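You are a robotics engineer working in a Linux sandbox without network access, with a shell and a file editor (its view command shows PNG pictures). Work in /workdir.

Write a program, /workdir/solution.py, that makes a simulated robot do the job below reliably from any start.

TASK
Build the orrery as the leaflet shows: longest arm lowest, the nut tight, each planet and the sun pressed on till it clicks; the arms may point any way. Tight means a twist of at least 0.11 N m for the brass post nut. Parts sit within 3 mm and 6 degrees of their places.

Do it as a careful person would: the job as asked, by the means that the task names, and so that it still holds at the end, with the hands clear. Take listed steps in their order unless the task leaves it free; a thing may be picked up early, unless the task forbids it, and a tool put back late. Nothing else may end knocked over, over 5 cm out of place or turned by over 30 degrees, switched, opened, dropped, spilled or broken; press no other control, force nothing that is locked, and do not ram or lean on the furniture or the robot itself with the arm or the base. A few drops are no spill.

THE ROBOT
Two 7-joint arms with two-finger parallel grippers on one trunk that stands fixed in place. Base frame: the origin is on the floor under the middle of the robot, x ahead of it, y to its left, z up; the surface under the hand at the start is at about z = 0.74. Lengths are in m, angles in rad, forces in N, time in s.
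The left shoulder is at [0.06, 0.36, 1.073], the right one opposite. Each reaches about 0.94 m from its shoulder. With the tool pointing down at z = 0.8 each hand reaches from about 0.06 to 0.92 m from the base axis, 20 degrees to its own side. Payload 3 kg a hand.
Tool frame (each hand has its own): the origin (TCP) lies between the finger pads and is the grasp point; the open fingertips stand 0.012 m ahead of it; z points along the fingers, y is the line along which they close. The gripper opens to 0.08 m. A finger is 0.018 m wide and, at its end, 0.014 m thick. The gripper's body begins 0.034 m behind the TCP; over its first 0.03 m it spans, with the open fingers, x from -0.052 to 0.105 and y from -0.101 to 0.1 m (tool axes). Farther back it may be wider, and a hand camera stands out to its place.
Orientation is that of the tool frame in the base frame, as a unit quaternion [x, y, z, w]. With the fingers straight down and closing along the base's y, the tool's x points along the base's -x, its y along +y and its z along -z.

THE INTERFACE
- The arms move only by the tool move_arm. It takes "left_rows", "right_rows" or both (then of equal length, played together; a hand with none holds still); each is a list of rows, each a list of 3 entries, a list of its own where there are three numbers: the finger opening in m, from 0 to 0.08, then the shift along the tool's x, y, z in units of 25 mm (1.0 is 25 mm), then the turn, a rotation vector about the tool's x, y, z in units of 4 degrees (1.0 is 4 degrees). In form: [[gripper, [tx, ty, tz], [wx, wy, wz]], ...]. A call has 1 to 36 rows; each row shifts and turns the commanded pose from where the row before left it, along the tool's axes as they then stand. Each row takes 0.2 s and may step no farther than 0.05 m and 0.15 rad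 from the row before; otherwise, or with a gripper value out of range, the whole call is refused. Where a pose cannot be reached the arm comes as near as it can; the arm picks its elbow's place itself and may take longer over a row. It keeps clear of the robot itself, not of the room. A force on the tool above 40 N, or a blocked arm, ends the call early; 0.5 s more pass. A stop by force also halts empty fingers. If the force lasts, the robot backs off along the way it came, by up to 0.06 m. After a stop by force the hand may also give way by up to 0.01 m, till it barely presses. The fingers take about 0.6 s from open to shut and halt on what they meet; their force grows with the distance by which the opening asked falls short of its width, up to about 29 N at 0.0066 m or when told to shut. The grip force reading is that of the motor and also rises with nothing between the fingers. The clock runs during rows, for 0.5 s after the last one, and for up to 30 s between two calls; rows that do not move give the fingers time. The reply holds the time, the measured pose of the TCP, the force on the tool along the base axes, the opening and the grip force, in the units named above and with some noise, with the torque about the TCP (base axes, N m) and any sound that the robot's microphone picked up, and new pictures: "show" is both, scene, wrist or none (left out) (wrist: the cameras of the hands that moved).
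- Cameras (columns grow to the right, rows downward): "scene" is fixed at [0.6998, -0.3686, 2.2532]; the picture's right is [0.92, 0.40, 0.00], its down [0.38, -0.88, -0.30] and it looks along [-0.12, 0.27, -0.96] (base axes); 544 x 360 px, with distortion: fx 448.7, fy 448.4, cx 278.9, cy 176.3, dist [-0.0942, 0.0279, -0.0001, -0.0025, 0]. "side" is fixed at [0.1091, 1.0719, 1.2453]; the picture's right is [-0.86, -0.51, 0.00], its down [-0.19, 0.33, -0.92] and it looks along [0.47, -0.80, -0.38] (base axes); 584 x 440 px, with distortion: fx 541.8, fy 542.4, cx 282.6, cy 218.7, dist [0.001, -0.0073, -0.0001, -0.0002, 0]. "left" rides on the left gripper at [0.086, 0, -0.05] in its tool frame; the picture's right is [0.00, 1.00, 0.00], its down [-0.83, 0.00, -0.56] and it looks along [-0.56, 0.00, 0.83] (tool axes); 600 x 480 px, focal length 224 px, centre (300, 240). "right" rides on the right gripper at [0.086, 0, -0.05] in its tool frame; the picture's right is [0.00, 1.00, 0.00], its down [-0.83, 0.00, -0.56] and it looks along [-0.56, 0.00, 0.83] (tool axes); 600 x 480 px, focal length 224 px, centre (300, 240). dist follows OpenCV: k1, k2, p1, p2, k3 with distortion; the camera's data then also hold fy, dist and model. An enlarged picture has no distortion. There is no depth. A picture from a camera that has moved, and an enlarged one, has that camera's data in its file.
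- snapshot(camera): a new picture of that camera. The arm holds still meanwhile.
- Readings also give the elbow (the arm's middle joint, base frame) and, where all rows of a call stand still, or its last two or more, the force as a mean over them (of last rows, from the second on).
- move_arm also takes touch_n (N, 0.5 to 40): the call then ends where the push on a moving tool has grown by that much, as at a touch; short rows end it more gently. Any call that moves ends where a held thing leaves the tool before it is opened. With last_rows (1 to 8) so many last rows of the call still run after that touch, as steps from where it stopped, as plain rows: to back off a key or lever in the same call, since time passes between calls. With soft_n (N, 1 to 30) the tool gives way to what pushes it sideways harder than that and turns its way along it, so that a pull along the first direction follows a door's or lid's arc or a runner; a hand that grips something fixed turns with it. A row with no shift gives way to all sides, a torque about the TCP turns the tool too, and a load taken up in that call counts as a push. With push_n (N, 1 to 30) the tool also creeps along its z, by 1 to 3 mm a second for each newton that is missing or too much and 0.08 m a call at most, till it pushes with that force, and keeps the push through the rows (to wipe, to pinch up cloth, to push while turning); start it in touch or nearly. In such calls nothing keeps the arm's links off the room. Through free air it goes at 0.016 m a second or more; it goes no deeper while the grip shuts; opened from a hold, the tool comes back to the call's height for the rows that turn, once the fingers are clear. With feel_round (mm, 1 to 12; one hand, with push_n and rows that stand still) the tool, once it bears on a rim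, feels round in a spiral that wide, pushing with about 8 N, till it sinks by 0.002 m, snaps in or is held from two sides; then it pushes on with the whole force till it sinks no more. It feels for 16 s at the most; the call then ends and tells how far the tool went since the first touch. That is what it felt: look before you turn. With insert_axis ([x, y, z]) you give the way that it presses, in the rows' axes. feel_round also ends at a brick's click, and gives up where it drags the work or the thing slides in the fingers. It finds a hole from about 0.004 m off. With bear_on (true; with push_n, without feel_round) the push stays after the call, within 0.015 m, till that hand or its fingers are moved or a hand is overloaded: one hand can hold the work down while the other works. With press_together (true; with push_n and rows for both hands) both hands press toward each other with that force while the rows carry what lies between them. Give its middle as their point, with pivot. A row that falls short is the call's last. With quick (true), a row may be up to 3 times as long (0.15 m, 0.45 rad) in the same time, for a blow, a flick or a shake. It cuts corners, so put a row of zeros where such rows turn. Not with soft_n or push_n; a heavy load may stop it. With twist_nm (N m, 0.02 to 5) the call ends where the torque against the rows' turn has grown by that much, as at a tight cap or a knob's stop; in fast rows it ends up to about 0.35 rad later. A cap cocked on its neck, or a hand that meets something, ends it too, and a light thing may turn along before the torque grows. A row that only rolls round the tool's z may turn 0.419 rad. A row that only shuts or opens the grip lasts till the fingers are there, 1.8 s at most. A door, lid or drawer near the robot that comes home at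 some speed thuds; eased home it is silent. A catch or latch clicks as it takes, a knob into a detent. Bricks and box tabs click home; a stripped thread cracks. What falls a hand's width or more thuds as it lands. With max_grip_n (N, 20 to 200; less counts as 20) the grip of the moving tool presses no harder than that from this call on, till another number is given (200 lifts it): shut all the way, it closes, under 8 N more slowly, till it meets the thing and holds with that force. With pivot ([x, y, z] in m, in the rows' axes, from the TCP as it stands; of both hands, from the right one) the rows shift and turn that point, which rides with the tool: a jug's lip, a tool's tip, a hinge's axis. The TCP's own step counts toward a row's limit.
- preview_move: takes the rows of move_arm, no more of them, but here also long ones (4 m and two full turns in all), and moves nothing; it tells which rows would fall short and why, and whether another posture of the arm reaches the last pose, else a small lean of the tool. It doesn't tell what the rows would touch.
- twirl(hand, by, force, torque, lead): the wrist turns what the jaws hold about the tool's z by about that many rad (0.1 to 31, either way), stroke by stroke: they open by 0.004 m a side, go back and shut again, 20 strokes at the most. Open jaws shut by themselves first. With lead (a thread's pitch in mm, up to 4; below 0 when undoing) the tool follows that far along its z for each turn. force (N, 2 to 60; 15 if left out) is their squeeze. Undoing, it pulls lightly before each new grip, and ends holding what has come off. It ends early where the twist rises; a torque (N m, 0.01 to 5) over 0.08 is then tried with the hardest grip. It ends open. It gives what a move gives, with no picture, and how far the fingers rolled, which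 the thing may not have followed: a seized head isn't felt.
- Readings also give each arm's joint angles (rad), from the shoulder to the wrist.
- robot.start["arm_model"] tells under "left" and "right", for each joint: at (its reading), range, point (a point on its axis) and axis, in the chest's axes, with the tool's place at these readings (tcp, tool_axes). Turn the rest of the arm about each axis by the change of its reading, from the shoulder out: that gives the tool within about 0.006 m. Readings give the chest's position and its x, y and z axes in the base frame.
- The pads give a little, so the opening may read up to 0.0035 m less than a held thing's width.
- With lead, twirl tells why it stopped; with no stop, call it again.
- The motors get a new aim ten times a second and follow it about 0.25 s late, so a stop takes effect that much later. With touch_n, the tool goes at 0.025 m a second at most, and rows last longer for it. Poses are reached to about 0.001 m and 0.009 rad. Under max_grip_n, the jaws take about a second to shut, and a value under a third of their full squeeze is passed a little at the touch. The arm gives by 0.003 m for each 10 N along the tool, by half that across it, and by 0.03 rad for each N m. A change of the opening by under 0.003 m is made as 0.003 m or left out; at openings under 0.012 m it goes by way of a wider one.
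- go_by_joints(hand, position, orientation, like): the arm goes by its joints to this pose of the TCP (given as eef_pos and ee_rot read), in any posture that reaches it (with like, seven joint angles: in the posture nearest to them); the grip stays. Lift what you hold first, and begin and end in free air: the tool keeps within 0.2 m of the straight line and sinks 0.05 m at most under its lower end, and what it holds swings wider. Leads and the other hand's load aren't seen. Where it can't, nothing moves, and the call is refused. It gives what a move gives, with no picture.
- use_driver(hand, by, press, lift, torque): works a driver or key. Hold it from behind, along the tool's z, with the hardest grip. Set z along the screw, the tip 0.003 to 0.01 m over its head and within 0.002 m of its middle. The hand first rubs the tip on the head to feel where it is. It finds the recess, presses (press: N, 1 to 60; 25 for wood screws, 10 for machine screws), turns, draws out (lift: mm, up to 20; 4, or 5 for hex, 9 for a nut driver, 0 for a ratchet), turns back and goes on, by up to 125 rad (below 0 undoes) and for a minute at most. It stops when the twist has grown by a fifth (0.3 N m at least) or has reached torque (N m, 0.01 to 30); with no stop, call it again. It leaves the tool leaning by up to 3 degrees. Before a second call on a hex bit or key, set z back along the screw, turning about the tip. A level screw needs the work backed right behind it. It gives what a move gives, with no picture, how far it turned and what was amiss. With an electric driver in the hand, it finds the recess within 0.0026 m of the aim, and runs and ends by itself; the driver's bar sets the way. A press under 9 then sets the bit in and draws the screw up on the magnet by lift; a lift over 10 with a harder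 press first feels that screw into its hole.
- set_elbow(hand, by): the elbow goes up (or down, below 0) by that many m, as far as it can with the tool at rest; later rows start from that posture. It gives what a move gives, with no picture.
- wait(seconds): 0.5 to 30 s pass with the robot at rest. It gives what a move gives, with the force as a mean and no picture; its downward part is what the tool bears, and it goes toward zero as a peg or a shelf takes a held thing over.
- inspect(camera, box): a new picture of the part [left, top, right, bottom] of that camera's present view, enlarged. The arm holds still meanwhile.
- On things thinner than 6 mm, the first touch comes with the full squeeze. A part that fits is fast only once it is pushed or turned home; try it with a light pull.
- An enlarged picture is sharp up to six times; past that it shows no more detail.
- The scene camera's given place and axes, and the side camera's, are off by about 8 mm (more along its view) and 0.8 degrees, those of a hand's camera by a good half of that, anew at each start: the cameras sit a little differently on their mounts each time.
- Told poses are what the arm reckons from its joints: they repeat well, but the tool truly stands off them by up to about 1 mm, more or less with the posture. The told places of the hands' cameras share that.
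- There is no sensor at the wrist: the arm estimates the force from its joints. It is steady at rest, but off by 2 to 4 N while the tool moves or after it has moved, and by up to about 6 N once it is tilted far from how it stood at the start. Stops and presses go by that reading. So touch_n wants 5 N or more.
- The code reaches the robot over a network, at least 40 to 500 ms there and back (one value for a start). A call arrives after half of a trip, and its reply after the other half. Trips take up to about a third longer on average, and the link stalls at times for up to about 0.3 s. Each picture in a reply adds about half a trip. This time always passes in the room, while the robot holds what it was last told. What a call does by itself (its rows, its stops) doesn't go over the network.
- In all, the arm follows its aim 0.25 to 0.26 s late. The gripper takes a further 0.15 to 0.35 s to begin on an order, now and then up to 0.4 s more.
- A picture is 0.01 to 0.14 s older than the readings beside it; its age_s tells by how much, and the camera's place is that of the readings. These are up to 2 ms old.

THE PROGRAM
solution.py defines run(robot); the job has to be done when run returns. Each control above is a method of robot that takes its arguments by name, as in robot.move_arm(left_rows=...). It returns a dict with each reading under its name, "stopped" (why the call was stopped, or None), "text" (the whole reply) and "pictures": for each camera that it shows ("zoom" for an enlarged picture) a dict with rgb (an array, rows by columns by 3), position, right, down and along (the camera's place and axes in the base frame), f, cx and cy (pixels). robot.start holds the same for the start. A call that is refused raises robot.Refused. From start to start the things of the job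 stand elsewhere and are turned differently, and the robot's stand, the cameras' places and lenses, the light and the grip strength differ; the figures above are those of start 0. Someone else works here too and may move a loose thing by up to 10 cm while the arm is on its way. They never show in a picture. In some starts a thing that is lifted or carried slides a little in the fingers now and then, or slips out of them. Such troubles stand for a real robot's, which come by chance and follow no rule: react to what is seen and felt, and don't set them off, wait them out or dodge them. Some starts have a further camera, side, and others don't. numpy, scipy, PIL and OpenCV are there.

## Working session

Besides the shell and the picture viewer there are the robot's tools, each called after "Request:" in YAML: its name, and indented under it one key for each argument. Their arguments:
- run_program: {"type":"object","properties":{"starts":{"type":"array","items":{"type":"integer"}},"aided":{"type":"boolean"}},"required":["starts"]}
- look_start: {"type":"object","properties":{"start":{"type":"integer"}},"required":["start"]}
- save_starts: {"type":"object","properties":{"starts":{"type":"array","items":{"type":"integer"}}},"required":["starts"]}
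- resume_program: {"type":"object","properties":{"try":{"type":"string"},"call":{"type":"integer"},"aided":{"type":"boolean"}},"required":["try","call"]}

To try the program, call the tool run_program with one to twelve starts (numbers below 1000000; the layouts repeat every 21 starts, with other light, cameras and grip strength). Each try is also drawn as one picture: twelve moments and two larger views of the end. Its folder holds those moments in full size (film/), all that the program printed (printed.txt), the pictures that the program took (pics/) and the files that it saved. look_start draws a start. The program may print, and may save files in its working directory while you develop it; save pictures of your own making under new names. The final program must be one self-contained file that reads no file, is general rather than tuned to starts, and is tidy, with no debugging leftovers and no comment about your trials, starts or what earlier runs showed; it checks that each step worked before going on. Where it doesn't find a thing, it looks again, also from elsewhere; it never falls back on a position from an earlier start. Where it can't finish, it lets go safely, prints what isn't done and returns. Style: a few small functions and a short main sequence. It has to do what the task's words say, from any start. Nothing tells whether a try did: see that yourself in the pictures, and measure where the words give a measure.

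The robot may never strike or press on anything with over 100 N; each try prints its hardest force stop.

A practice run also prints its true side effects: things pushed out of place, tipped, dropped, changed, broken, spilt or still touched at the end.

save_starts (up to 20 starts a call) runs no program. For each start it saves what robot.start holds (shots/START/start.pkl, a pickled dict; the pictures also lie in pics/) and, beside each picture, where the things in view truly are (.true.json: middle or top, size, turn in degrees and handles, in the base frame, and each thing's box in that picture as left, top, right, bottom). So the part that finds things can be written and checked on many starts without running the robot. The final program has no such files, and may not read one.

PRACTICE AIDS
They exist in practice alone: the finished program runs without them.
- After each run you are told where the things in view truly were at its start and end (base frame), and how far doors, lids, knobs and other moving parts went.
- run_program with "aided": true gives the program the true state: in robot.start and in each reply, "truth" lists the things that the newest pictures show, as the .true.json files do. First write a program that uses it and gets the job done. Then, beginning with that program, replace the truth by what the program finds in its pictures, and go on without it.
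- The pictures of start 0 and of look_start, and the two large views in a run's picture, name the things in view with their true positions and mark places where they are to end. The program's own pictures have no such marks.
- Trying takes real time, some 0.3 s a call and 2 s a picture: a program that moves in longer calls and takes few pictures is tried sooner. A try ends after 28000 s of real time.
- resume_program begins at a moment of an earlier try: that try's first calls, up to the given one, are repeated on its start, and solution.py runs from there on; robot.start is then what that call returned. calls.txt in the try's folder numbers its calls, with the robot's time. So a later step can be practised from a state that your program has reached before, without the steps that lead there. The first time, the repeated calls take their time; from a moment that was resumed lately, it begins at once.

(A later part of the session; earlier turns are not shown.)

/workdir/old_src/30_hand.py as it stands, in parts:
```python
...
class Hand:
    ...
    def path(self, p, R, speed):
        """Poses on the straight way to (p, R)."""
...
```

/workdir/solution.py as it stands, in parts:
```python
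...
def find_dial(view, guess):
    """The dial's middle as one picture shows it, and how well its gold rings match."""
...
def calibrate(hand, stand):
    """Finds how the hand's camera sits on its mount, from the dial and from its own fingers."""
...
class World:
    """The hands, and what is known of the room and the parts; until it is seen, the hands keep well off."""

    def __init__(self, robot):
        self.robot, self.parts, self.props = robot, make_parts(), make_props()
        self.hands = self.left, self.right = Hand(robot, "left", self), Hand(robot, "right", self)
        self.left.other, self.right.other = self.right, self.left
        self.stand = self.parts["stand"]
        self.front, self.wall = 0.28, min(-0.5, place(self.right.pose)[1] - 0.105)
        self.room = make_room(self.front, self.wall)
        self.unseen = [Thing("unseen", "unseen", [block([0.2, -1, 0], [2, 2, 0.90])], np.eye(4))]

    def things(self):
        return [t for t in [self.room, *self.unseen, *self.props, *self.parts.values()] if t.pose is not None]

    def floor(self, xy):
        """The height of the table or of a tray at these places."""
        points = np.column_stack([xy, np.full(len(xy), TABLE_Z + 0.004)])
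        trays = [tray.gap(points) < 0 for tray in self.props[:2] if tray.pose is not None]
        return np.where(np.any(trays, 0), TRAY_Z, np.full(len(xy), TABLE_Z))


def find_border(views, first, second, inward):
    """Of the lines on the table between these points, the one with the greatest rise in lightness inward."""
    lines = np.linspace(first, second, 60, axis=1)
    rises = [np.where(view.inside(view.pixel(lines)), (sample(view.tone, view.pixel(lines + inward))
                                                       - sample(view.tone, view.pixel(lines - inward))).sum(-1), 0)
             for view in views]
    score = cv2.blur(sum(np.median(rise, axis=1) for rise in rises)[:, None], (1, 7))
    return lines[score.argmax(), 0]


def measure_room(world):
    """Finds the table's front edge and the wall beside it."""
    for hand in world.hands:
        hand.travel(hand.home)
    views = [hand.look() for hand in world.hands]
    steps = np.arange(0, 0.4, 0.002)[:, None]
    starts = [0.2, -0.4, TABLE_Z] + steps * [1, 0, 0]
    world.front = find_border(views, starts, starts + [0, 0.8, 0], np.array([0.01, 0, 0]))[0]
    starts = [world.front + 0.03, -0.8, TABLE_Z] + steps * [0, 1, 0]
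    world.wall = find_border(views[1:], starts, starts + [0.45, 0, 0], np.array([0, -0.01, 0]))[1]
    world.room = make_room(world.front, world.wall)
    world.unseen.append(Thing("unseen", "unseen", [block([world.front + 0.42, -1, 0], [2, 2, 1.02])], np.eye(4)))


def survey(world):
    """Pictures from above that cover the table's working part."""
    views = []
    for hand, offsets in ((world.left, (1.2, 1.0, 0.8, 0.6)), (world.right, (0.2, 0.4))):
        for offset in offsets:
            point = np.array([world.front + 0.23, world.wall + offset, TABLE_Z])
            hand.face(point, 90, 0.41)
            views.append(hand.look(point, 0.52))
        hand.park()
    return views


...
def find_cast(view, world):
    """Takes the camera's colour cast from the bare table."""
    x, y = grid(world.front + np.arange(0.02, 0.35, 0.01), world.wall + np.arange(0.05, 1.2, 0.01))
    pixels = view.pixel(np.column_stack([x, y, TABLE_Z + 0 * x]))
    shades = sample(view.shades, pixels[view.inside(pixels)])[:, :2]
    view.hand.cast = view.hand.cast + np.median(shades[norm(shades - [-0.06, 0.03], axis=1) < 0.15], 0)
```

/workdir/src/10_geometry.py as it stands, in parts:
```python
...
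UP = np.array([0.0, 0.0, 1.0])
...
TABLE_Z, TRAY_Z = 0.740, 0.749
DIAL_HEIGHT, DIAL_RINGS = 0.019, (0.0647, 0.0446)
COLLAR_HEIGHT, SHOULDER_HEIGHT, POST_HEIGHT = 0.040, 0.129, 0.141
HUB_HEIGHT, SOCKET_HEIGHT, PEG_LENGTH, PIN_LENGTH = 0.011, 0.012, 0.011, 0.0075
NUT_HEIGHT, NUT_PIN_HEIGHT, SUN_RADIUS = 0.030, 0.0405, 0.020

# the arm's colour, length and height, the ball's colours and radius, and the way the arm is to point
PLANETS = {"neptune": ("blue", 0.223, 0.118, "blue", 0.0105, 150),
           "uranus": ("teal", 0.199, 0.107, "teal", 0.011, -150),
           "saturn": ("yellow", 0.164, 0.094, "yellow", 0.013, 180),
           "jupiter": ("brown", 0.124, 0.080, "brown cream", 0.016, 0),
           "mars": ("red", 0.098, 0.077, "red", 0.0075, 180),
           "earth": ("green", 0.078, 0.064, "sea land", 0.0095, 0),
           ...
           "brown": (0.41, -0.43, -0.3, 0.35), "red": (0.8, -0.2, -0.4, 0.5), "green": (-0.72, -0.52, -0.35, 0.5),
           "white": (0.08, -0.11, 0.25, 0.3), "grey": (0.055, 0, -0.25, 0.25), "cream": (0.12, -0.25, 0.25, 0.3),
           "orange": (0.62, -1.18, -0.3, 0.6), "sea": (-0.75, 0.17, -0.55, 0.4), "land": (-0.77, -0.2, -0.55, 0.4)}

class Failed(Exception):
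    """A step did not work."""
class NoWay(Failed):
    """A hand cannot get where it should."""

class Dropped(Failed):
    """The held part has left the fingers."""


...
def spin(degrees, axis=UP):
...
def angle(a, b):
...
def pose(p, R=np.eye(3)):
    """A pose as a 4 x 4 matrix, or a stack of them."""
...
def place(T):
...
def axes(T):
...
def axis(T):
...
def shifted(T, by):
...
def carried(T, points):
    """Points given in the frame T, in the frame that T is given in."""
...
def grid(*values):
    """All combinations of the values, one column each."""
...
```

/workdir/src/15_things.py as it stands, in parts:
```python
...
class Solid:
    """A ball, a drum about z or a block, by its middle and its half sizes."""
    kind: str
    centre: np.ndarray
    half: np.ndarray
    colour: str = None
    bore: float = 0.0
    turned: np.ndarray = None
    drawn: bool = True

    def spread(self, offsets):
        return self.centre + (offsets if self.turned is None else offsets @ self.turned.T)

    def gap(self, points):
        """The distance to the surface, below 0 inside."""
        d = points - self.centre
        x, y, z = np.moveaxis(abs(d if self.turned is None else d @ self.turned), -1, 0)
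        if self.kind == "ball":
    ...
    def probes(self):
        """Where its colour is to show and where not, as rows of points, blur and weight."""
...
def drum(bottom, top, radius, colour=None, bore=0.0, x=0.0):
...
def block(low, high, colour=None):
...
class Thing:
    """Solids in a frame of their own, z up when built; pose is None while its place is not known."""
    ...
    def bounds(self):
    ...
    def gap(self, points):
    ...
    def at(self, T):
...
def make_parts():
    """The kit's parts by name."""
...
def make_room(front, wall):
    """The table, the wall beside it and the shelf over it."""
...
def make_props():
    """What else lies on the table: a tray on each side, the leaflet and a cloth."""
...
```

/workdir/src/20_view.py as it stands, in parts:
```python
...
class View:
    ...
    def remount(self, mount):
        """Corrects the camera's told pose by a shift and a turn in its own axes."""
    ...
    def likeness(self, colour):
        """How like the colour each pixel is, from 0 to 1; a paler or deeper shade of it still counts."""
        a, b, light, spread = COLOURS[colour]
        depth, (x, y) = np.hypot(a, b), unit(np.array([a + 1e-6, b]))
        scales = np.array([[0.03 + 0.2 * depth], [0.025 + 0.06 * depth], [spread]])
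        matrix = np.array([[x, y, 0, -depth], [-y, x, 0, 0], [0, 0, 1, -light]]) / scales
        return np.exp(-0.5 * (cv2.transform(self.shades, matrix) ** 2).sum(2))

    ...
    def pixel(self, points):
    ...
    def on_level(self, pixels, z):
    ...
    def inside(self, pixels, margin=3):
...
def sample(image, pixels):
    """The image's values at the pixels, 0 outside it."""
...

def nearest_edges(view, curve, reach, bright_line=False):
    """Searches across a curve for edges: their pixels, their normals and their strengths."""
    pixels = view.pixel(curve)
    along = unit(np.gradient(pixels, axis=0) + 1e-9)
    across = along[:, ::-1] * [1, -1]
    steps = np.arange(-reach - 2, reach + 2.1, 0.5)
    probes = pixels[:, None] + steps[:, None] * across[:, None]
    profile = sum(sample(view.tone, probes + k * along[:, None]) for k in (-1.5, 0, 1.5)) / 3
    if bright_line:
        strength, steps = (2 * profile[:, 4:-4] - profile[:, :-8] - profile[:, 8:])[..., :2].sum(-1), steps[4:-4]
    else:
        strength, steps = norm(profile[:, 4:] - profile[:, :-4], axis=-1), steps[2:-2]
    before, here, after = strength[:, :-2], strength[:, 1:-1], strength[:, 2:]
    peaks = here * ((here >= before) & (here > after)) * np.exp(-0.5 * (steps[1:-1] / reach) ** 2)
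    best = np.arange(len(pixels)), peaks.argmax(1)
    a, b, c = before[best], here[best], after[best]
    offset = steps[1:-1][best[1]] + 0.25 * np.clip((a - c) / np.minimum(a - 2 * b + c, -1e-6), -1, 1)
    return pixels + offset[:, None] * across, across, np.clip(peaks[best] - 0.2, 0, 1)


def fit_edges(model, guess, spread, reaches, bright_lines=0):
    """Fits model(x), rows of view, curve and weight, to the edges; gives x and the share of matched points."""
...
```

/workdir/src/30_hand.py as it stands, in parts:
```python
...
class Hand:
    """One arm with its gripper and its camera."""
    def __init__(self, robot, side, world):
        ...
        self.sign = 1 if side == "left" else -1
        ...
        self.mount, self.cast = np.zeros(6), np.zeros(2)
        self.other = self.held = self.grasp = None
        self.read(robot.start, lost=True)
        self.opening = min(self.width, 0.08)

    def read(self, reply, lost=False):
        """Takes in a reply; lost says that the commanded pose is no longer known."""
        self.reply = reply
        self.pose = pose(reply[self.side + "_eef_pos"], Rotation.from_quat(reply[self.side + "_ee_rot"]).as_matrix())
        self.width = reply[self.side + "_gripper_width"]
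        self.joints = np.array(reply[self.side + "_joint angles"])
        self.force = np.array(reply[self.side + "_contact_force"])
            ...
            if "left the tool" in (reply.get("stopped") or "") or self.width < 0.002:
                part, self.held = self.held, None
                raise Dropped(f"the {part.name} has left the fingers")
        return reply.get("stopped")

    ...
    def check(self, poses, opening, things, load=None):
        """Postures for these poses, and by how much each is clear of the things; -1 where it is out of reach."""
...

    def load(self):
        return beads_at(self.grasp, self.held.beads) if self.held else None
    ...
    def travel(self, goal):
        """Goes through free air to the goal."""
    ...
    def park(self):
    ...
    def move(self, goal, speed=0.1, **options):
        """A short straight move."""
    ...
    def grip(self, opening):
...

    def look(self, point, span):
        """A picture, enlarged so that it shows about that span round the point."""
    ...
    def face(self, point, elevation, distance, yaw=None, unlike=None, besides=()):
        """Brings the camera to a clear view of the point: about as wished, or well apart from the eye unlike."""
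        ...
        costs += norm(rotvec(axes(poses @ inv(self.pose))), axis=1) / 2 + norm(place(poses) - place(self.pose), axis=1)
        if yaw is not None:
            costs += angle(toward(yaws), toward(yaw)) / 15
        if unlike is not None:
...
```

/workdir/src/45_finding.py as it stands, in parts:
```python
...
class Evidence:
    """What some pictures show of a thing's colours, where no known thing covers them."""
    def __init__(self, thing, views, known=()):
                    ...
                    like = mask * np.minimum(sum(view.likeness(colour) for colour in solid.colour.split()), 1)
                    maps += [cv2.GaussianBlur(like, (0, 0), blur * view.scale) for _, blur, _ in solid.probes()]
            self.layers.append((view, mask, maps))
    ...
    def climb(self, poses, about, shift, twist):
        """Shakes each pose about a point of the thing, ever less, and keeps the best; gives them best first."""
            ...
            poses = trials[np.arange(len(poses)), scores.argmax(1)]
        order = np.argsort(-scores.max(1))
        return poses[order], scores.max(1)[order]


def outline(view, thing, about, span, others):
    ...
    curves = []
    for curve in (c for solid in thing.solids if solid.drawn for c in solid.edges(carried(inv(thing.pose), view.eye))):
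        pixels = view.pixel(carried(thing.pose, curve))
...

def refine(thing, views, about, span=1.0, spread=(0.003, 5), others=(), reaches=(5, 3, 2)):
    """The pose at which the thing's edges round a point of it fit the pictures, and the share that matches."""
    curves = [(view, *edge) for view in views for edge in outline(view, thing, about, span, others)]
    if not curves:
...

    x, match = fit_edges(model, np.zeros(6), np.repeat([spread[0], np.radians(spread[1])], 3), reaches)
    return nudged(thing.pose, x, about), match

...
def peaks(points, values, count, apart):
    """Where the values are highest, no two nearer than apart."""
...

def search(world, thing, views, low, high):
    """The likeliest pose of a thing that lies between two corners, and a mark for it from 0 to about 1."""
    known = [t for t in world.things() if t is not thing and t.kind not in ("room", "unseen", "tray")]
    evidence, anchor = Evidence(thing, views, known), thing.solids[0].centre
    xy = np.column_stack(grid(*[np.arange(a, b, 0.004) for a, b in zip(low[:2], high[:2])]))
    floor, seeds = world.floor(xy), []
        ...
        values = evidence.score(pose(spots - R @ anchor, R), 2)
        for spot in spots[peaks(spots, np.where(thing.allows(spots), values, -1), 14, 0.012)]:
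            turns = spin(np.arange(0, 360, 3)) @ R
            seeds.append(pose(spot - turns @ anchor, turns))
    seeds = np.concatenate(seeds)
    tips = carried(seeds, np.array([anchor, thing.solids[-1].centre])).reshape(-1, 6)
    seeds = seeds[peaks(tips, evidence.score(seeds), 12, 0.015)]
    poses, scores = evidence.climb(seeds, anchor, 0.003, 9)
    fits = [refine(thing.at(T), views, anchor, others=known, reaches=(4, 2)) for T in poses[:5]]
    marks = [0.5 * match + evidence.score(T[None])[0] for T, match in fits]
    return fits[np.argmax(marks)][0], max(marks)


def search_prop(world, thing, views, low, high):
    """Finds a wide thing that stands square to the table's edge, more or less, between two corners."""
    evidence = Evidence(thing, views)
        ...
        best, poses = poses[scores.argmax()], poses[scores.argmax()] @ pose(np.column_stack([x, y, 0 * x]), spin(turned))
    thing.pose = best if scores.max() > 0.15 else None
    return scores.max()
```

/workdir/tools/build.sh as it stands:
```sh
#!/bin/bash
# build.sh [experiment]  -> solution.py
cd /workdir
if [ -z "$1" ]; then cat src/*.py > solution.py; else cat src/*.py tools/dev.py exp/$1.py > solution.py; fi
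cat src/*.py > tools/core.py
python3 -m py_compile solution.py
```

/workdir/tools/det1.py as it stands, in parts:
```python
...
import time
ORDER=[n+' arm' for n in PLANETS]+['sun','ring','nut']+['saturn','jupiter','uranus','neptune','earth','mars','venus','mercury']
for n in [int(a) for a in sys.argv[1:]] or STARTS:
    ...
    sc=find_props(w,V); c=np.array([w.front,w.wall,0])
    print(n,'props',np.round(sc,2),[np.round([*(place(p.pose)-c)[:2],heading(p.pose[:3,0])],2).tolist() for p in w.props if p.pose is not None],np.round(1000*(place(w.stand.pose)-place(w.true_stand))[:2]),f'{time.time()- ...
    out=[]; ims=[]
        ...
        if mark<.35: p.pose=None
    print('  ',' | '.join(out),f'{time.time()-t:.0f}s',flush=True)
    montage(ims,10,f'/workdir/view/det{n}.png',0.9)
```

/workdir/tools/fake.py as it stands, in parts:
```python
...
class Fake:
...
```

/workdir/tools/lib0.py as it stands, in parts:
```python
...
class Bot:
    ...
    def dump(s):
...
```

```bash
cd /workdir && python3 - <<'EOF'
s=open('src/10_geometry.py').read()
s=s.replace('"grey": (0.055, 0, -0.25, 0.25)','"grey": (0.045, 0.005, -0.22, 0.25)')
s=s.replace('''"land": (-0.77, -0.2, -0.55, 0.4)}''','''"land": (-0.77, -0.2, -0.55, 0.4),
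           "glint": (0.1, -0.53, 0.55, 0.25), "dull": (0.21, -0.6, -0.3, 0.5)}
BRASS = "brass glint dull"''')
open('src/10_geometry.py','w').write(s)
s=open('src/15_things.py').read().replace('"brass"','BRASS'); open('src/15_things.py','w').write(s)
s=open('src/20_view.py').read().replace('[[0.03 + 0.2 * depth], [0.025 + 0.06 * depth], [spread]]','[[0.012 + 0.21 * depth], [0.02 + 0.06 * depth], [spread]]'); open('src/20_view.py','w').write(s)
EOF
tools/build.sh; cd tools; (python3 det1.py 0 1 2 3 4 5 > /tmp/a.txt &  python3 det1.py 6 7 8 9 12 13 > /tmp/b.txt; wait); cat /tmp/a.txt /tmp/b.txt
```

```text
0 props [0.67 0.7  0.3  0.32 0.31] [[0.21, 0.98, 0.0], [0.21, 0.34, 0.0], [0.38, 0.66, 0.5], [0.21, 1.4, -5.0]] [4. 2.] 2s
   nepA 0.79 0/0 | uraA 0.75 2/0 | satA 0.45 840/87 | jupA 0.36 767/110 | marA 0.69 1/1 | earA 0.49 717/8 | venA 0.88 1/0 | merA 0.42 202/25 | sun 0.86 | rin 0.68 1/4 | nut 0.83 | sat 0.45 317/65 | jup 0.52 1/0 | ura 0.81 1/5 | nep 0.64 2/10 | ear 0.68 2/2 | mar 0.79 1/1 | ven 0.90 | mer 0.52 19s
1 props [0.64 0.7  0.27 0.32 0.31] [[0.21, 0.99, 0.0], [0.21, 0.35, 0.0], [0.4, 0.66, 0.0], [0.22, 1.38, -12.0]] [-4. -0.] 2s
   nepA 0.43 50/29 | uraA 0.74 2/0 | satA 0.77 1/1 | jupA 0.43 362/79 | marA 0.58 2/1 | earA 0.72 1/0 | venA 0.49 559/2 | merA 0.48 4/1 | sun 0.84 | rin 0.84 1/3 | nut 0.58 | sat 0.37 373/14 | jup 0.64 0/0 | ura 0.74 1/-1 | nep 0.83 2/1 | ear 0.61 1/7 | mar 0.72 2/-1 | ven 0.86 | mer 0.66 19s
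2 props [0.66 0.69 0.29 0.33 0.29] [[0.22, 0.99, -0.5], [0.21, 0.38, -0.5], [0.39, 0.67, 0.0], [0.22, 1.38, -11.5]] [-4. -0.] 2s
   nepA 0.54 584/9 | uraA 0.75 2/0 | satA 0.44 104/8 | jupA 0.55 214/5 | marA 0.73 2/0 | earA 0.44 790/95 | venA 0.89 0/0 | merA 0.34 333/101 | sun 0.76 | rin 0.84 1/3 | nut 0.63 | sat 0.47 283/38 | jup 0.55 1/-11 | ura 0.71 1/-0 | nep 0.69 3/8 | ear 0.54 1/-2 | mar 0.68 1/16 | ven 0.79 | mer 0.66 19s
3 props [0.65 0.71 0.27 0.31 0.29] [[0.21, 0.99, -0.5], [0.21, 0.35, 0.0], [0.39, 0.66, 0.5], [0.22, 1.38, -12.0]] [ 4. -1.] 2s
   nepA 0.79 0/0 | uraA 0.77 3/0 | satA 0.85 1/0 | jupA 0.73 1/1 | marA 0.33 672/90 | earA 0.72 2/0 | venA 0.86 2/-1 | merA 0.77 1/4 | sun 0.50 | rin 0.84 2/3 | nut 0.68 | sat 0.38 474/134 | jup 0.29 209/25 | ura 0.77 1/-0 | nep 0.77 2/2 | ear 0.73 2/-8 | mar 0.80 3/-0 | ven 0.67 | mer 0.62 19s
4 props [0.61 0.66 0.3  0.36 0.29] [[0.2, 0.99, 0.0], [0.2, 0.34, 4.5], [0.39, 0.65, 1.5], [0.22, 1.4, 6.0]] [2. 2.] 2s
   nepA 0.73 1/0 | uraA 0.75 2/1 | satA 0.83 2/0 | jupA 0.72 1/0 | marA 0.72 1/0 | earA 0.68 2/1 | venA 0.83 2/0 | merA 0.75 1/0 | sun 0.85 | rin 0.82 2/1 | nut 0.67 | sat 0.37 559/16 | jup 0.56 3/1 | ura 0.73 1/1 | nep 0.70 2/3 | ear 0.29 13/-43 | mar 0.67 3/-8 | ven 0.65 | mer 0.69 19s
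5 props [0.65 0.67 0.27 0.27 0.32] [[0.21, 0.98, -1.0], [0.21, 0.34, 0.5], [0.4, 0.68, 2.5], [0.22, 1.39, -10.0]] [-4. -2.] 2s
   nepA 0.70 1/1 | uraA 0.71 3/0 | satA 0.65 8/2 | jupA 0.76 2/1 | marA 0.67 3/0 | earA 0.68 2/2 | venA 0.74 2/0 | merA 0.63 1/4 | sun 0.72 | rin 0.79 1/3 | nut 0.72 | sat 0.62 5/123 | jup 0.59 3/-5 | ura 0.61 1/4 | nep 0.71 5/6 | ear 0.60 3/-19 | mar 0.62 2/9 | ven 0.68 | mer 0.60 20s
6 props [0.65 0.7  0.3  0.35 0.29] [[0.2, 0.99, -0.5], [0.21, 0.35, -0.5], [0.38, 0.65, -1.0], [0.21, 1.38, -12.5]] [2. 2.] 2s
   nepA 0.76 2/0 | uraA 0.74 2/1 | satA 0.81 2/1 | jupA 0.71 1/1 | marA 0.74 1/1 | earA 0.71 1/1 | venA 0.84 2/0 | merA 0.61 2/10 | sun 0.80 | rin 0.81 1/6 | nut 0.66 | sat 0.39 824/152 | jup 0.48 2/-3 | ura 0.76 3/-1 | nep 0.69 2/3 | ear 0.53 2/1 | mar 0.78 2/2 | ven 0.82 | mer 0.68 19s
7 props [0.68 0.66 0.27 0.26 0.31] [[0.22, 0.99, -0.5], [0.22, 0.34, 0.0], [0.4, 0.69, -0.5], [0.23, 1.39, -6.5]] [-4.  1.] 2s
   nepA 0.75 1/0 | uraA 0.80 1/0 | satA 0.46 435/10 | jupA 0.74 3/1 | marA 0.73 2/0 | earA 0.38 507/90 | venA 0.79 1/1 | merA 0.74 2/0 | sun 0.75 | rin 0.78 1/5 | nut 0.56 | sat 0.45 404/71 | jup 0.32 222/-12 | ura 0.63 2/-0 | nep 0.71 2/6 | ear 0.70 1/-1 | mar 0.68 3/1 | ven 0.81 1/3 | mer 0.60 19s
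8 props [0.68 0.69 0.28 0.34 0.31] [[0.21, 0.97, 1.0], [0.21, 0.36, 0.5], [0.41, 0.66, 3.0], [0.22, 1.38, -10.0]] [2. 0.] 2s
   nepA 0.48 210/2 | uraA 0.79 1/0 | satA 0.80 1/0 | jupA 0.80 1/0 | marA 0.73 1/1 | earA 0.69 1/0 | venA 0.43 205/72 | merA 0.70 0/1 | sun 0.89 | rin 0.83 1/2 | nut 0.69 | sat 0.48 712/70 | jup 0.34 9/-29 | ura 0.87 1/1 | nep 0.68 1/3 | ear 0.70 1/2 | mar 0.78 1/-9 | ven 0.75 | mer 0.70 19s
9 props [0.65 0.71 0.3  0.33 0.31] [[0.21, 0.98, -0.5], [0.21, 0.34, -0.5], [0.4, 0.68, -1.5], [0.22, 1.38, -11.0]] [3. 1.] 2s
   nepA 0.61 5/1 | uraA 0.67 7/1 | satA 0.78 3/1 | jupA 0.66 5/1 | marA 0.61 2/1 | earA 0.68 3/0 | venA 0.85 2/1 | merA 0.64 6/1 | sun 0.86 | rin 0.75 4/7 | nut 0.77 | sat 0.58 7/113 | jup 0.52 4/-7 | ura 0.82 2/-3 | nep 0.69 6/1 | ear 0.60 1/4 | mar 0.67 7/8 | ven 0.68 | mer 0.69 19s
12 props [0.61 0.73 0.29 0.3  0.32] [[0.21, 0.99, -0.5], [0.21, 0.35, 0.0], [0.39, 0.7, -1.5], [0.21, 1.4, -10.5]] [-3. -2.] 2s
   nepA 0.78 0/0 | uraA 0.75 3/0 | satA 0.45 983/-88 | jupA 0.76 1/0 | marA 0.46 289/81 | earA 0.33 981/84 | venA 0.37 561/80 | merA 0.39 970/86 | sun 0.90 | rin 0.85 2/4 | nut 0.57 | sat 0.53 395/41 | jup 0.69 1/1 | ura 0.80 1/-3 | nep 0.68 3/2 | ear 0.66 1/2 | mar 0.73 1/4 | ven 0.87 | mer 0.69 17s
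13 props [0.62 0.7  0.3  0.32 0.31] [[0.21, 0.99, 0.0], [0.2, 0.34, -4.0], [0.4, 0.71, 1.0], [0.21, 1.4, -5.0]] [-4.  0.] 2s
   nepA 0.73 1/1 | uraA 0.72 2/0 | satA 0.71 3/0 | jupA 0.80 3/1 | marA 0.53 783/9 | earA 0.49 703/78 | venA 0.53 6/19 | merA 0.68 3/1 | sun 0.79 | rin 0.87 1/3 | nut 0.49 | sat 0.39 765/-67 | jup 0.70 2/-6 | ura 0.66 5/35 | nep 0.67 2/3 | ear 0.58 1/-6 | mar 0.71 1/11 | ven 0.72 | mer 0.72 20s
```

```bash
cd /workdir && sed -i 's/np.where(thing.allows(spots), values, -1), 14, 0.012)/np.where(thing.allows(spots), values, -1), 50, 0.014)/; s/np.arange(0, 360, 3)) @ R/np.arange(0, 360, 2 if thing.kind == "arm" else 15)) @ R/' src/45_finding.py && sed -i "s/\['sun','ring','nut'\]+\['saturn',/['sun','ring','saturn','nut',/" tools/det1.py && sed -i "s/^    print(n,'props'/    if 0: print(n,'props'/; s/print('  ',' | '.join(out)/print(n,' | '.join(o for o in out if float(o.split()[1])<.58 or (len(o.split())>2 and (float(o.split()[2].split('\/')[0])>4 or abs(float(o.split()[2].split('\/')[1]))>20)))/" tools/det1.py && tools/build.sh; cd tools; export OMP_NUM_THREADS=1; (python3 det1.py 0 1 2 3 4 5 > /tmp/a.txt &  python3 det1.py 6 7 8 9 12 13 > /tmp/b.txt; wait); cat /tmp/a.txt /tmp/b.txt
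```

```text
0 satA 0.46 839/26 | jupA 0.37 674/13 | earA 0.37 709/2 | sat 0.57 6/122 | nut 0.46 | jup 0.53 1/1 | mer 0.46 22s
1 jupA 0.43 386/19 | sat 0.55 396/118 23s
2 satA 0.57 14/8 | sat 0.65 3/21 | ear 0.51 2/-2 | mar 0.67 2/26 23s
3 marA 0.33 672/90 | sun 0.51 | sat 0.60 6/117 | nut 0.54 | jup 0.43 2/-7 23s
4 sat 0.62 5/131 | nut 0.52 | jup 0.57 3/-6 | ear 0.56 2/-2 23s
5 satA 0.64 7/1 | sat 0.60 5/123 | jup 0.57 4/2 | nep 0.71 5/4 22s
6 sat 0.65 3/55 | jup 0.46 2/16 | ear 0.53 2/-1 22s
7 jup 0.46 2/-22 23s
8 sat 0.67 3/48 22s
9 uraA 0.67 6/1 | jupA 0.67 5/1 | merA 0.64 6/1 | sat 0.57 6/136 | jup 0.54 4/-3 | nep 0.69 5/-16 | mar 0.67 7/8 23s
12 satA 0.45 983/-88 | marA 0.39 285/88 | earA 0.41 802/63 | venA 0.35 203/76 | merA 0.41 292/83 | sat 0.52 804/37 | nut 0.51 22s
13 marA 0.53 783/8 | earA 0.46 704/89 | venA 0.47 9/26 | sat 0.45 14/7 | nut 0.49 | ura 0.66 5/36 22s
```

```bash
cd /workdir
python3 - <<'EOF'
s=open('src/15_things.py').read()
s=s.replace('''    drawn: bool = True
''','')
s=s.replace('''            drum(collar - PIN_LENGTH + 0.002, collar, 0.002, BRASS)] + [drum(-0.0043, -0.001, 0.016)] * (name == "saturn")))''',
'''            drum(collar - PIN_LENGTH + 0.002, collar, 0.002, BRASS), drum(collar - PIN_LENGTH, collar - PIN_LENGTH + 0.002, 0.0014)]
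            + [drum(-0.0043, -0.001, 0.016)] * (name == "saturn")))''')
s=s.replace('drum(DIAL_HEIGHT, COLLAR_HEIGHT, 0.017, BRASS)','drum(DIAL_HEIGHT, COLLAR_HEIGHT, 0.017)')
open('src/15_things.py','w').write(s)

s=open('src/20_view.py').read()
s=s.replace('''def nearest_edges(''','''def soften(image, sigma):
    shrink = max(1, int(sigma / 3))
    small = cv2.resize(image, None, fx=1 / shrink, fy=1 / shrink, interpolation=cv2.INTER_AREA)
    return cv2.resize(cv2.GaussianBlur(small, (0, 0), sigma / shrink), image.shape[::-1])


def nearest_edges(''')
open('src/20_view.py','w').write(s)

s=open('src/45_finding.py').read()
s=s.replace("maps += [cv2.GaussianBlur(like, (0, 0), blur * view.scale) for _, blur, _ in solid.probes()]","maps += [soften(like, blur * view.scale) for _, blur, _ in solid.probes()]")
s=s.replace(" if solid.drawn for"," for")
s=s.replace('''def refine(thing, views, about, span=1.0, spread=(0.003, 5), others=(), reaches=(5, 3, 2)):
    """The pose at which the thing's edges round a point of it fit the pictures, and the share that matches."""
''','''def refine(thing, views, about, span=1.0, spread=(3, 3, 3, 5, 5, 5), others=(), slack=0.002):
    """The pose at which the thing's edges round a point of it fit the pictures, and the share that matches.

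    The spread, in mm and degrees, tells how sure its pose is; edges are looked for within the slack."""
''')
s=s.replace('''    x, match = fit_edges(model, np.zeros(6), np.repeat([spread[0], np.radians(spread[1])], 3), reaches)
''','''    reaches = np.round(np.geomspace(np.clip(slack * max(view.scale for view in views), 4, 24), 2, 4))
    x, match = fit_edges(model, np.zeros(6), spread * np.repeat([0.001, np.radians(1)], 3), reaches)
''')
s=s.replace("refine(thing.at(T), views, anchor, others=known, reaches=(4, 2))","refine(thing.at(T), views, anchor, others=known)")
s=s.replace('''    seeds = np.concatenate(seeds)
    tips = carried(seeds, np.array([anchor, thing.solids[-1].centre])).reshape(-1, 6)
    seeds = seeds[peaks(tips, evidence.score(seeds), 12, 0.015)]
    poses, scores = evidence.climb(seeds, anchor, 0.003, 9)
    fits = [refine(thing.at(T), views, anchor, others=known) for T in poses[:5]]
    marks = [0.5 * match + evidence.score(T[None])[0] for T, match in fits]
    return fits[np.argmax(marks)][0], max(marks)
''','''    return best_fit(thing, views, evidence, np.concatenate(seeds), anchor, known)
''')
s=s.replace('''def search(world''','''def best_fit(thing, views, evidence, seeds, about, others):
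    """Works the best of the seed poses up by colours, then by edges; gives the winner and its mark, up to about 1."""
    ends = carried(seeds, np.array([thing.solids[0].centre, thing.solids[-1].centre, 0.02 * UP])).reshape(-1, 9)
    poses = evidence.climb(seeds[peaks(ends, evidence.score(seeds), 12, 0.015)], about, 0.003, 9)
    fits = [refine(thing.at(T), views, about, others=others) for T in poses[:6]]
    fits = [refine(thing.at(T), views, about, others=others, slack=0.001) for T, _ in fits]
    marks = [0.5 * match + evidence.score(T[None])[0] for T, match in fits]
    return fits[np.argmax(marks)][0], max(marks)


def search(world''')
s=s.replace('''        order = np.argsort(-scores.max(1))
        return poses[order], scores.max(1)[order]
''','''        return poses[np.argsort(-scores.max(1))]
''')
s=s.replace('''    """The likeliest pose of a thing that lies between two corners, and a mark for it from 0 to about 1."""
    known = [t for t in world.things() if t is not thing and t.kind not in ("room", "unseen", "tray")]
    evidence, anchor = Evidence(thing, views, known), thing.solids[0].centre
''','''    """The likeliest pose of a thing that lies between two corners, and its mark."""
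    known = [t for t in world.things() if t is not thing and t.kind not in ("room", "unseen", "tray", "stand")]
    known.append(Thing("post", "stand", world.stand.solids[1:], world.stand.pose))
    evidence, anchor = Evidence(thing, views, known), thing.solids[0].centre
''')
open('src/45_finding.py','w').write(s)

s=open('src/30_hand.py').read()
s=s.replace('''        self.other = self.held = self.grasp = None
''','''        self.other = self.held = self.grasp = None
        self.heard = ""
''')
s=s.replace('''        self.reply = reply
''','''        self.reply = reply
        self.heard += reply.get("text", "").partition("heard:")[2].partition("\\n")[0]
''')
s=s.replace('''                part, self.held = self.held, None
''','''                part, self.held, self.opening = self.held, None, 0.02
''')
s=s.replace('''    def load(self):''','''    def check_way(self, goals, way, opening, things, least):
        """Like check, but for the whole straight way from each goal back to goal + way; only those over least count."""
        q, gaps = self.check(goals, opening, things)
        for part in np.linspace(1, 0, int(norm(way, axis=-1).max() / 0.018) + 2)[:-1]:
            left = np.flatnonzero(gaps > least)
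            if len(left):
                gaps[left] = np.minimum(gaps[left], self.check(shifted(goals, part * way)[left], opening, things)[1])
        return q, gaps

    def load(self):''')
s=s.replace('''    def look(self, point, span):''','''    def let_go(self):
        """Opens a little and draws the fingers back."""
        self.held = None
        self.grip(self.width + 0.012)
        self.move(shifted(self.aim, -0.045 * axis(self.aim)))

    def look(self, point, span):''')
s=s.replace("        if yaw is not None:\n","        costs += self.world.jitter(len(costs))\n        if yaw is not None:\n")
open('src/30_hand.py','w').write(s)
EOF
cat > src/50_world.py <<'EOF'
# ---------------------------------------------------------------- what is where

class World:
    """The hands, and what is known of the room and the parts; until it is seen, the hands keep well off."""

    def __init__(self, robot):
        self.robot, self.parts, self.props = robot, make_parts(), make_props()
        self.hands = self.left, self.right = Hand(robot, "left", self), Hand(robot, "right", self)
        self.left.other, self.right.other = self.right, self.left
        self.stand, self.corner = self.parts["stand"], None
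        self.room = make_room(0.28, min(-0.5, place(self.right.pose)[1] - 0.105))
        self.unseen = [Thing("unseen", "unseen", [block([0.2, -1, 0], [2, 2, 0.90])], np.eye(4))]
        self.random, self.setbacks = np.random.default_rng(0), 0

    def things(self):
        return [t for t in [self.room, *self.unseen, *self.props, *self.parts.values()] if t.pose is not None]

    def floor(self, xy):
        """The height of the table, a tray or the dial at these places."""
        heights, points = np.full(len(xy), TABLE_Z), np.column_stack([xy, np.full(len(xy), TABLE_Z + 0.004)])
        for thing in (t for t in self.things() if t.kind in ("tray", "stand")):
            heights[thing.gap(points) < 0] = TABLE_Z + 2 * thing.solids[0].half[2]
        return heights

    def jitter(self, count):
        """Chance costs that make a step's repeat differ from the attempt that failed."""
        return 0.6 * min(self.setbacks, 4) * self.random.random(count)

    def nearest_hands(self, point):
        return sorted(self.hands, key=lambda hand: norm(point - hand.linkage.points[0]))

    def seat(self, part):
        """The pose that a part has in the finished orrery, but for a turn about its own axis."""
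        if part.kind == "planet":
            arm = self.parts[part.name + " arm"]
            return arm.pose @ pose(socket_top(arm) + (part.solids[0].half[0] + PEG_LENGTH - PIN_LENGTH) * UP)
        if part.kind == "ring":
            return self.parts["saturn"].pose @ pose(0.001 * UP)
        if part.kind == "arm":
            name = part.name.split()[0]
            return self.stand.pose @ pose((COLLAR_HEIGHT + HUB_HEIGHT * list(PLANETS).index(name)) * UP, spin(PLANETS[name][-1]))
        return self.stand.pose @ pose((SHOULDER_HEIGHT if part.kind == "nut" else SUN_HEIGHT) * UP)


def socket_top(arm):
    return arm.solids[-1].centre + SOCKET_HEIGHT / 2 * UP


def find_border(views, first, second, inward):
    """Of the lines on the table between these points, the one with the greatest rise in lightness inward."""
    lines, score = np.linspace(first, second, 60, axis=1), 0
    for view in views:
        inner, outer = view.pixel(lines + inward), view.pixel(lines - inward)
        rise = (sample(view.tone, inner) - sample(view.tone, outer)).sum(-1)
        score += np.median(rise * view.inside(inner) * view.inside(outer), axis=1)
    return lines[cv2.blur(score[:, None], (1, 5)).argmax(), 0]


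def measure_room(world, views):
    """Finds the table's front edge and the wall beside it."""
    steps = np.arange(0, 0.4, 0.002)[:, None]
    starts = [0.2, -0.4, TABLE_Z] + steps * [1, 0, 0]
    front = find_border(views, starts, starts + [0, 0.8, 0], np.array([0.005, 0, 0]))[0]
    starts = [front + 0.03, -0.8, TABLE_Z] + steps * [0, 1, 0]
    wall = find_border(views[1:], starts, starts + [0.45, 0, 0], np.array([0, -0.008, 0]))[1] + 0.012
    world.corner, world.room = np.array([front, wall, TABLE_Z]), make_room(front, wall)


def find_cast(world, view):
    """Takes the camera's colour cast from the bare table."""
    pixels = view.pixel(world.corner + np.column_stack(grid(np.arange(0.02, 0.35, 0.01), np.arange(0.05, 1.2, 0.01), [0])))
    shades = sample(view.shades, pixels[view.inside(pixels)])[:, :2]
    view.hand.cast = np.median(shades[norm(shades - [-0.06, 0.03], axis=1) < 0.15], 0)


def look_at(world, point, span, elevation=90, distance=0.41, **wishes):
    """A picture of the point, by the nearer hand if it is free and can take it, else by the other."""
    for hand in world.nearest_hands(point):
        if not hand.held:
            with suppress(NoWay):
                if norm(place(hand.other.pose)[:2] - point[:2]) < 0.3:
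                    hand.other.park()
                hand.face(point, elevation, distance, **wishes)
                return hand.look(point, span)
    raise NoWay(f"no camera gets a view of {np.round(point, 3)}")


def survey(world, span=0.44):
    """Pictures from above that cover the table's working part."""
    views, across = [], np.arange(1.16, 0.1, -0.45 * span)
    for k, y in enumerate(across):
        for x in np.arange(0.28 * span, 0.56, 0.66 * span)[::(-1) ** k]:
            with suppress(NoWay):
                views.append(look_at(world, world.corner + [x, y, 0], span))
    return views


def find_props(world, views):
    """Finds the trays, the leaflet, the cloth and the stand, each in its part of the table."""
    ranges = [([0.1, 0.8], [0.35, 1.2]), ([0.1, 0.15], [0.35, 0.55]), ([0.25, 0.45], [0.55, 0.9]),
              ([0.05, 1.2], [0.4, 1.55]), ([0.07, 0.35], [0.4, 0.95])]
    for thing, (low, high) in zip(world.props + [world.stand], ranges):
        thing.pose = search_prop(thing, views, world.corner[:2] + low, world.corner[:2] + high)
    if any(thing.pose is None for thing in world.props[:3] + [world.stand]):
        raise Failed("the trays, the leaflet and the stand are not all in view")


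def find_parts(world, views, parts):
    """Looks for these parts all over the table, the large ones first."""
    for part in sorted(parts, key=lambda p: -norm(p.bounds.half) if p.kind != "nut" else -0.026):
        T, mark = search(world, part, views, world.corner + [-0.03, 0.01, 0], world.corner + [0.68, 1.35, 0])
        part.pose = T if mark > LIKELY else None


def take_stock(world):
    """Measures the room, sets the cameras right and finds all that lies on the table."""
    for hand in world.hands:
        hand.travel(hand.home)
    first = [hand.look(place(hand.pose), 1.0) for hand in world.hands]
    measure_room(world, first)
    world.unseen.append(Thing("unseen", "unseen", [block([world.corner[0] + 0.43, -1, 0], [2, 2, 1.02])], np.eye(4)))
    for view in first:
        find_cast(world, view)
    views = survey(world)
    find_props(world, views)
    for hand in world.hands:
        calibrate(hand, world.stand)
    for view in first + views:
        view.remount(view.hand.mount)
    measure_room(world, first)
    centre = world.stand.pose
    find_props(world, views)
    world.stand.pose, world.unseen = centre, []
    find_parts(world, views, [part for part in world.parts.values() if part is not world.stand])


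def look_closely(world, part):
    """Measures a loose part from two sides; tells whether it is where it was thought to be."""
    middle, span = carried(part.pose, part.bounds.centre), 2 * norm(part.bounds.half) + 0.06
    views = [look_at(world, middle, span, 45, 0.17 + 0.4 * span)]
    with suppress(NoWay):
        views.append(look_at(world, middle, span, 60, 0.17 + 0.4 * span, unlike=views[0].eye))
    anchor = carried(part.pose, part.solids[0].centre)
    T, mark = search(world, part, views, anchor - 0.022, anchor + 0.022)
    if mark > SURE:
        part.pose = pose(place(T), axes(part.pose)) if part.kind == "sun" else T
    return mark > SURE


def find(world, part):
    """Finds a loose part: where it was last, round about there, then all over the table, ever more finely."""
    last = None if part.pose is None else place(part.pose)
    if last is not None and last[2] < TABLE_Z + 0.06 and look_closely(world, part):
        return
    for span in (None, 0.44, 0.26)[last is None:]:
        part.pose, part.shunned = None, []
        if span:
            views = survey(world, span)
        else:
            spot = np.append(last[:2], TABLE_Z)
            views = [look_at(world, spot, 0.5)]
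            views.append(look_at(world, spot, 0.5, 60, unlike=views[0].eye))
        for _ in range(3):
            find_parts(world, views, [part])
            if part.pose is None:
                break
            if look_closely(world, part):
                return
            part.shunned.append(carried(part.pose, part.solids[0].centre))
    part.pose, part.shunned = None, []
    raise Missing(f"the {part.name} is nowhere to be seen")


def review(world):
    """Measures from above where the stand is now and how the arms on it point."""
    view = look_at(world, carried(world.stand.pose, 0.1 * UP), 0.54, distance=0.3)
    centre = search_prop(world.stand, [view], place(world.stand.pose)[:2] - 0.12, place(world.stand.pose)[:2] + 0.12)
    if centre is not None:
        dial, match = find_dial(view, carried(centre, DIAL_HEIGHT * UP))
        dial = view.on_level(view.pixel(dial), TABLE_Z + DIAL_HEIGHT)
        world.stand.pose = pose(dial - DIAL_HEIGHT * UP) if match > 0.4 else world.stand.pose
    for part in (p for p in world.parts.values() if p.fitted):
        if part.kind == "arm":
            turns = np.arange(-180, 180.0)
            seeds = pose(place(world.seat(part)), spin(turns) @ axes(part.pose))
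            best = seeds[(Evidence(part, [view]).score(seeds) - 0.15 * np.minimum(abs(turns) / 60, 1)).argmax()]
            part.pose = refine(part.at(best), [view], np.zeros(3), spread=(0.3, 0.3, 0.3, 0.7, 1, 2))[0]
        else:
            part.pose = world.seat(part)


EOF
python3 - <<'EOF'
s=open('/workdir/src/45_finding.py').read()
s=s.replace('def search_prop(world, thing, views, low, high):\n    """Finds a wide thing that stands square to the table\'s edge, more or less, between two corners."""','def search_prop(thing, views, low, high):\n    """The pose of a wide thing that stands about square to the table\'s edge between two corners, if it shows."""')
s=s.replace('''    thing.pose = best if scores.max() > 0.15 else None
    return scores.max()
''','''    return best if scores.max() > 0.15 else None
''')
open('/workdir/src/45_finding.py','w').write(s)
s=open('/workdir/src/10_geometry.py').read()
s=s.replace("NUT_HEIGHT, NUT_PIN_HEIGHT, SUN_RADIUS = 0.030, 0.0405, 0.020\n","NUT_HEIGHT, NUT_PIN_HEIGHT, SUN_RADIUS, SUN_HEIGHT = 0.030, 0.0405, 0.020, 0.178\nLIKELY, SURE = 0.42, 0.5\n")
s=s.replace('''class Dropped(Failed):''','''class Missing(Failed):
    """A part cannot be found."""


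class Dropped(Failed):''')
open('/workdir/src/10_geometry.py','w').write(s)
EOF
cat > exp/survey.py <<'EOF'
def keep_views(robot,w,out):
    look=Hand.look
    def keep(h,point,span):
        v=look(h,point,span); out['views'].append(dict(side=h.side,picture=list(robot.last['pictures'].values())[0],own=(h.joints,h.width),other=(h.other.joints,h.other.width),depth=v.f/v.scale,tag=out.get('tag'),point=point)); return v
    Hand.look=keep
def error(robot,part):
    key=part.name.split()[0]+(' arm' if part.kind=='arm' else ' ball' if part.kind=='planet' else '')
    t=[t for n,t in robot.truth.items() if n.endswith(key)]
    if part.pose is None: return 'none'
    if not t: return f'tilt {angle(axis(part.pose),UP):.0f}'
    return f"{1000*norm(carried(part.pose,part.bounds.centre)-t[0]['centre']):.1f}/{angle(axis(part.pose),UP)-t[0]['tilt']:.0f}"
def go(robot):
    w=World(robot); out=dict(start={k:v for k,v in robot.start.items() if k!='pictures'},views=[],tag='stock')
    keep_views(robot,w,out)
    try:
        take_stock(w); out['found']={n:p.pose for n,p in w.parts.items()}; out['props']=[p.pose for p in w.props]
        for n,p in w.parts.items():
            if n=='stand': continue
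            e=error(robot,p); out['tag']=n
            ok=p.pose is not None and look_closely(w,p)
            print('RESULT',n,e,ok,error(robot,p))
    finally:
        out.update(mount={h.side:h.mount for h in w.hands},cast={h.side:h.cast for h in w.hands},truth=robot.truth,corner=w.corner,close={n:p.pose for n,p in w.parts.items()})
        pickle.dump(out,open('survey.pkl','wb'))
EOF
tools/build.sh survey; python3 -m pyflakes solution.py 2>/dev/null | head; python3 - <<'EOF'
import sys; sys.path.insert(0,'/workdir/tools')
from fake import *
for n,front,wall,st in ((0,.3,-.535,(.478,.077)),(10,.5,-.635,(.72,0.02))):
    r=Fake(n,True); w=World(r); t=time.time(); r.verbose=n
    for h in w.hands: h.travel(h.home)
    w.corner=np.array([front,wall,TABLE_Z]); w.room=make_room(front,wall); w.unseen.append(Thing("unseen", "unseen", [block([front + 0.43, -1, 0], [2, 2, 1.02])], np.eye(4)))
    Hand.look=lambda *a:None
    print(len(survey(w)),time.time()-t,r.n)
print({n:round(norm(p.bounds.half),4) for n,p in make_parts().items()})
EOF
```

```text
12 0.9408175945281982 15
   left [0.34 0.38 1.12] y0 p-0 [-0.1 -0.9  0.   2.7  0.   1.3 -0.1]
   right [ 0.34 -0.38  1.12] y0 p-0 [-0.1 -0.9  0.   2.7  0.   1.3 -0.1]
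   left [0.687 0.525 1.073] y0 p-20 [-0.2  0.6  0.   1.2 -0.1  1.7 -0.2]
   left [0.859 0.493 1.073] y-150 p-20 [-0.1  0.7  0.   1.1 -0.2  1.  -2.7]
   left [0.859 0.295 1.073] y-150 p-20 [ 0.1  0.7  0.   1.1 -0.2  1.  -2.4]
   left [0.568 0.295 1.073] y-150 p-20 [ 0.2 -0.2  0.   2.4 -0.3  0.7 -2.2]
   left [0.568 0.097 1.073] y-150 p-20 [ 0.5 -0.   0.   2.1 -0.4  0.9 -1.8]
   left [0.85  0.129 1.073] y-180 p-20 [ 0.3  0.8  0.   1.  -0.1  1.  -2.8]
   left [0.34 0.38 1.12] y0 p-0 [-0.1 -0.9  0.   2.7  0.   1.3 -0.1]
   right [ 0.872 -0.08   1.06 ] y-165 p-34 [ 0.3  0.8  0.   1.1 -0.1  0.6 -3. ]
   right [ 0.562 -0.085  1.073] y-165 p-20 [ 0.5 -0.1  0.   2.3 -0.1  0.6 -2.8]
   right [ 0.56  -0.267  1.073] y-180 p-20 [ 0.2 -0.3  0.   2.5 -0.1  0.6 -2.9]
   right [ 0.85  -0.267  1.073] y-180 p-20 [ 0.1  0.6  0.   1.3 -0.1  0.9 -3. ]
   right [ 0.852 -0.449  1.073] y165 p-20 [-0.1  0.6  0.   1.3 -0.1  0.9 -2.9]
   right [ 0.562 -0.449  1.073] y165 p-20 [-0.2 -0.3  0.   2.5 -0.1  0.6 -3. ]
12 0.9086811542510986 15
{'stand': np.float64(0.1274), 'neptune arm': np.float64(0.135), 'neptune': np.float64(0.0218), 'uranus arm': np.float64(0.1219), 'uranus': np.float64(0.0227), 'saturn arm': np.float64(0.1035), 'saturn': np.float64(0.0292), 'jupiter arm': np.float64(0.0827), 'jupiter': np.float64(0.0312), 'mars arm': np.float64(0.071), 'mars': np.float64(0.0168), 'earth arm': np.float64(0.0593), 'earth': np.float64(0.0201), 'venus arm': np.float64(0.0483), 'venus': np.float64(0.0193), 'mercury arm': np.float64(0.0388), 'mercury': np.float64(0.0151), 'nut': np.float64(0.025), 'sun': np.float64(0.0346), 'ring': np.float64(0.0319)}
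```

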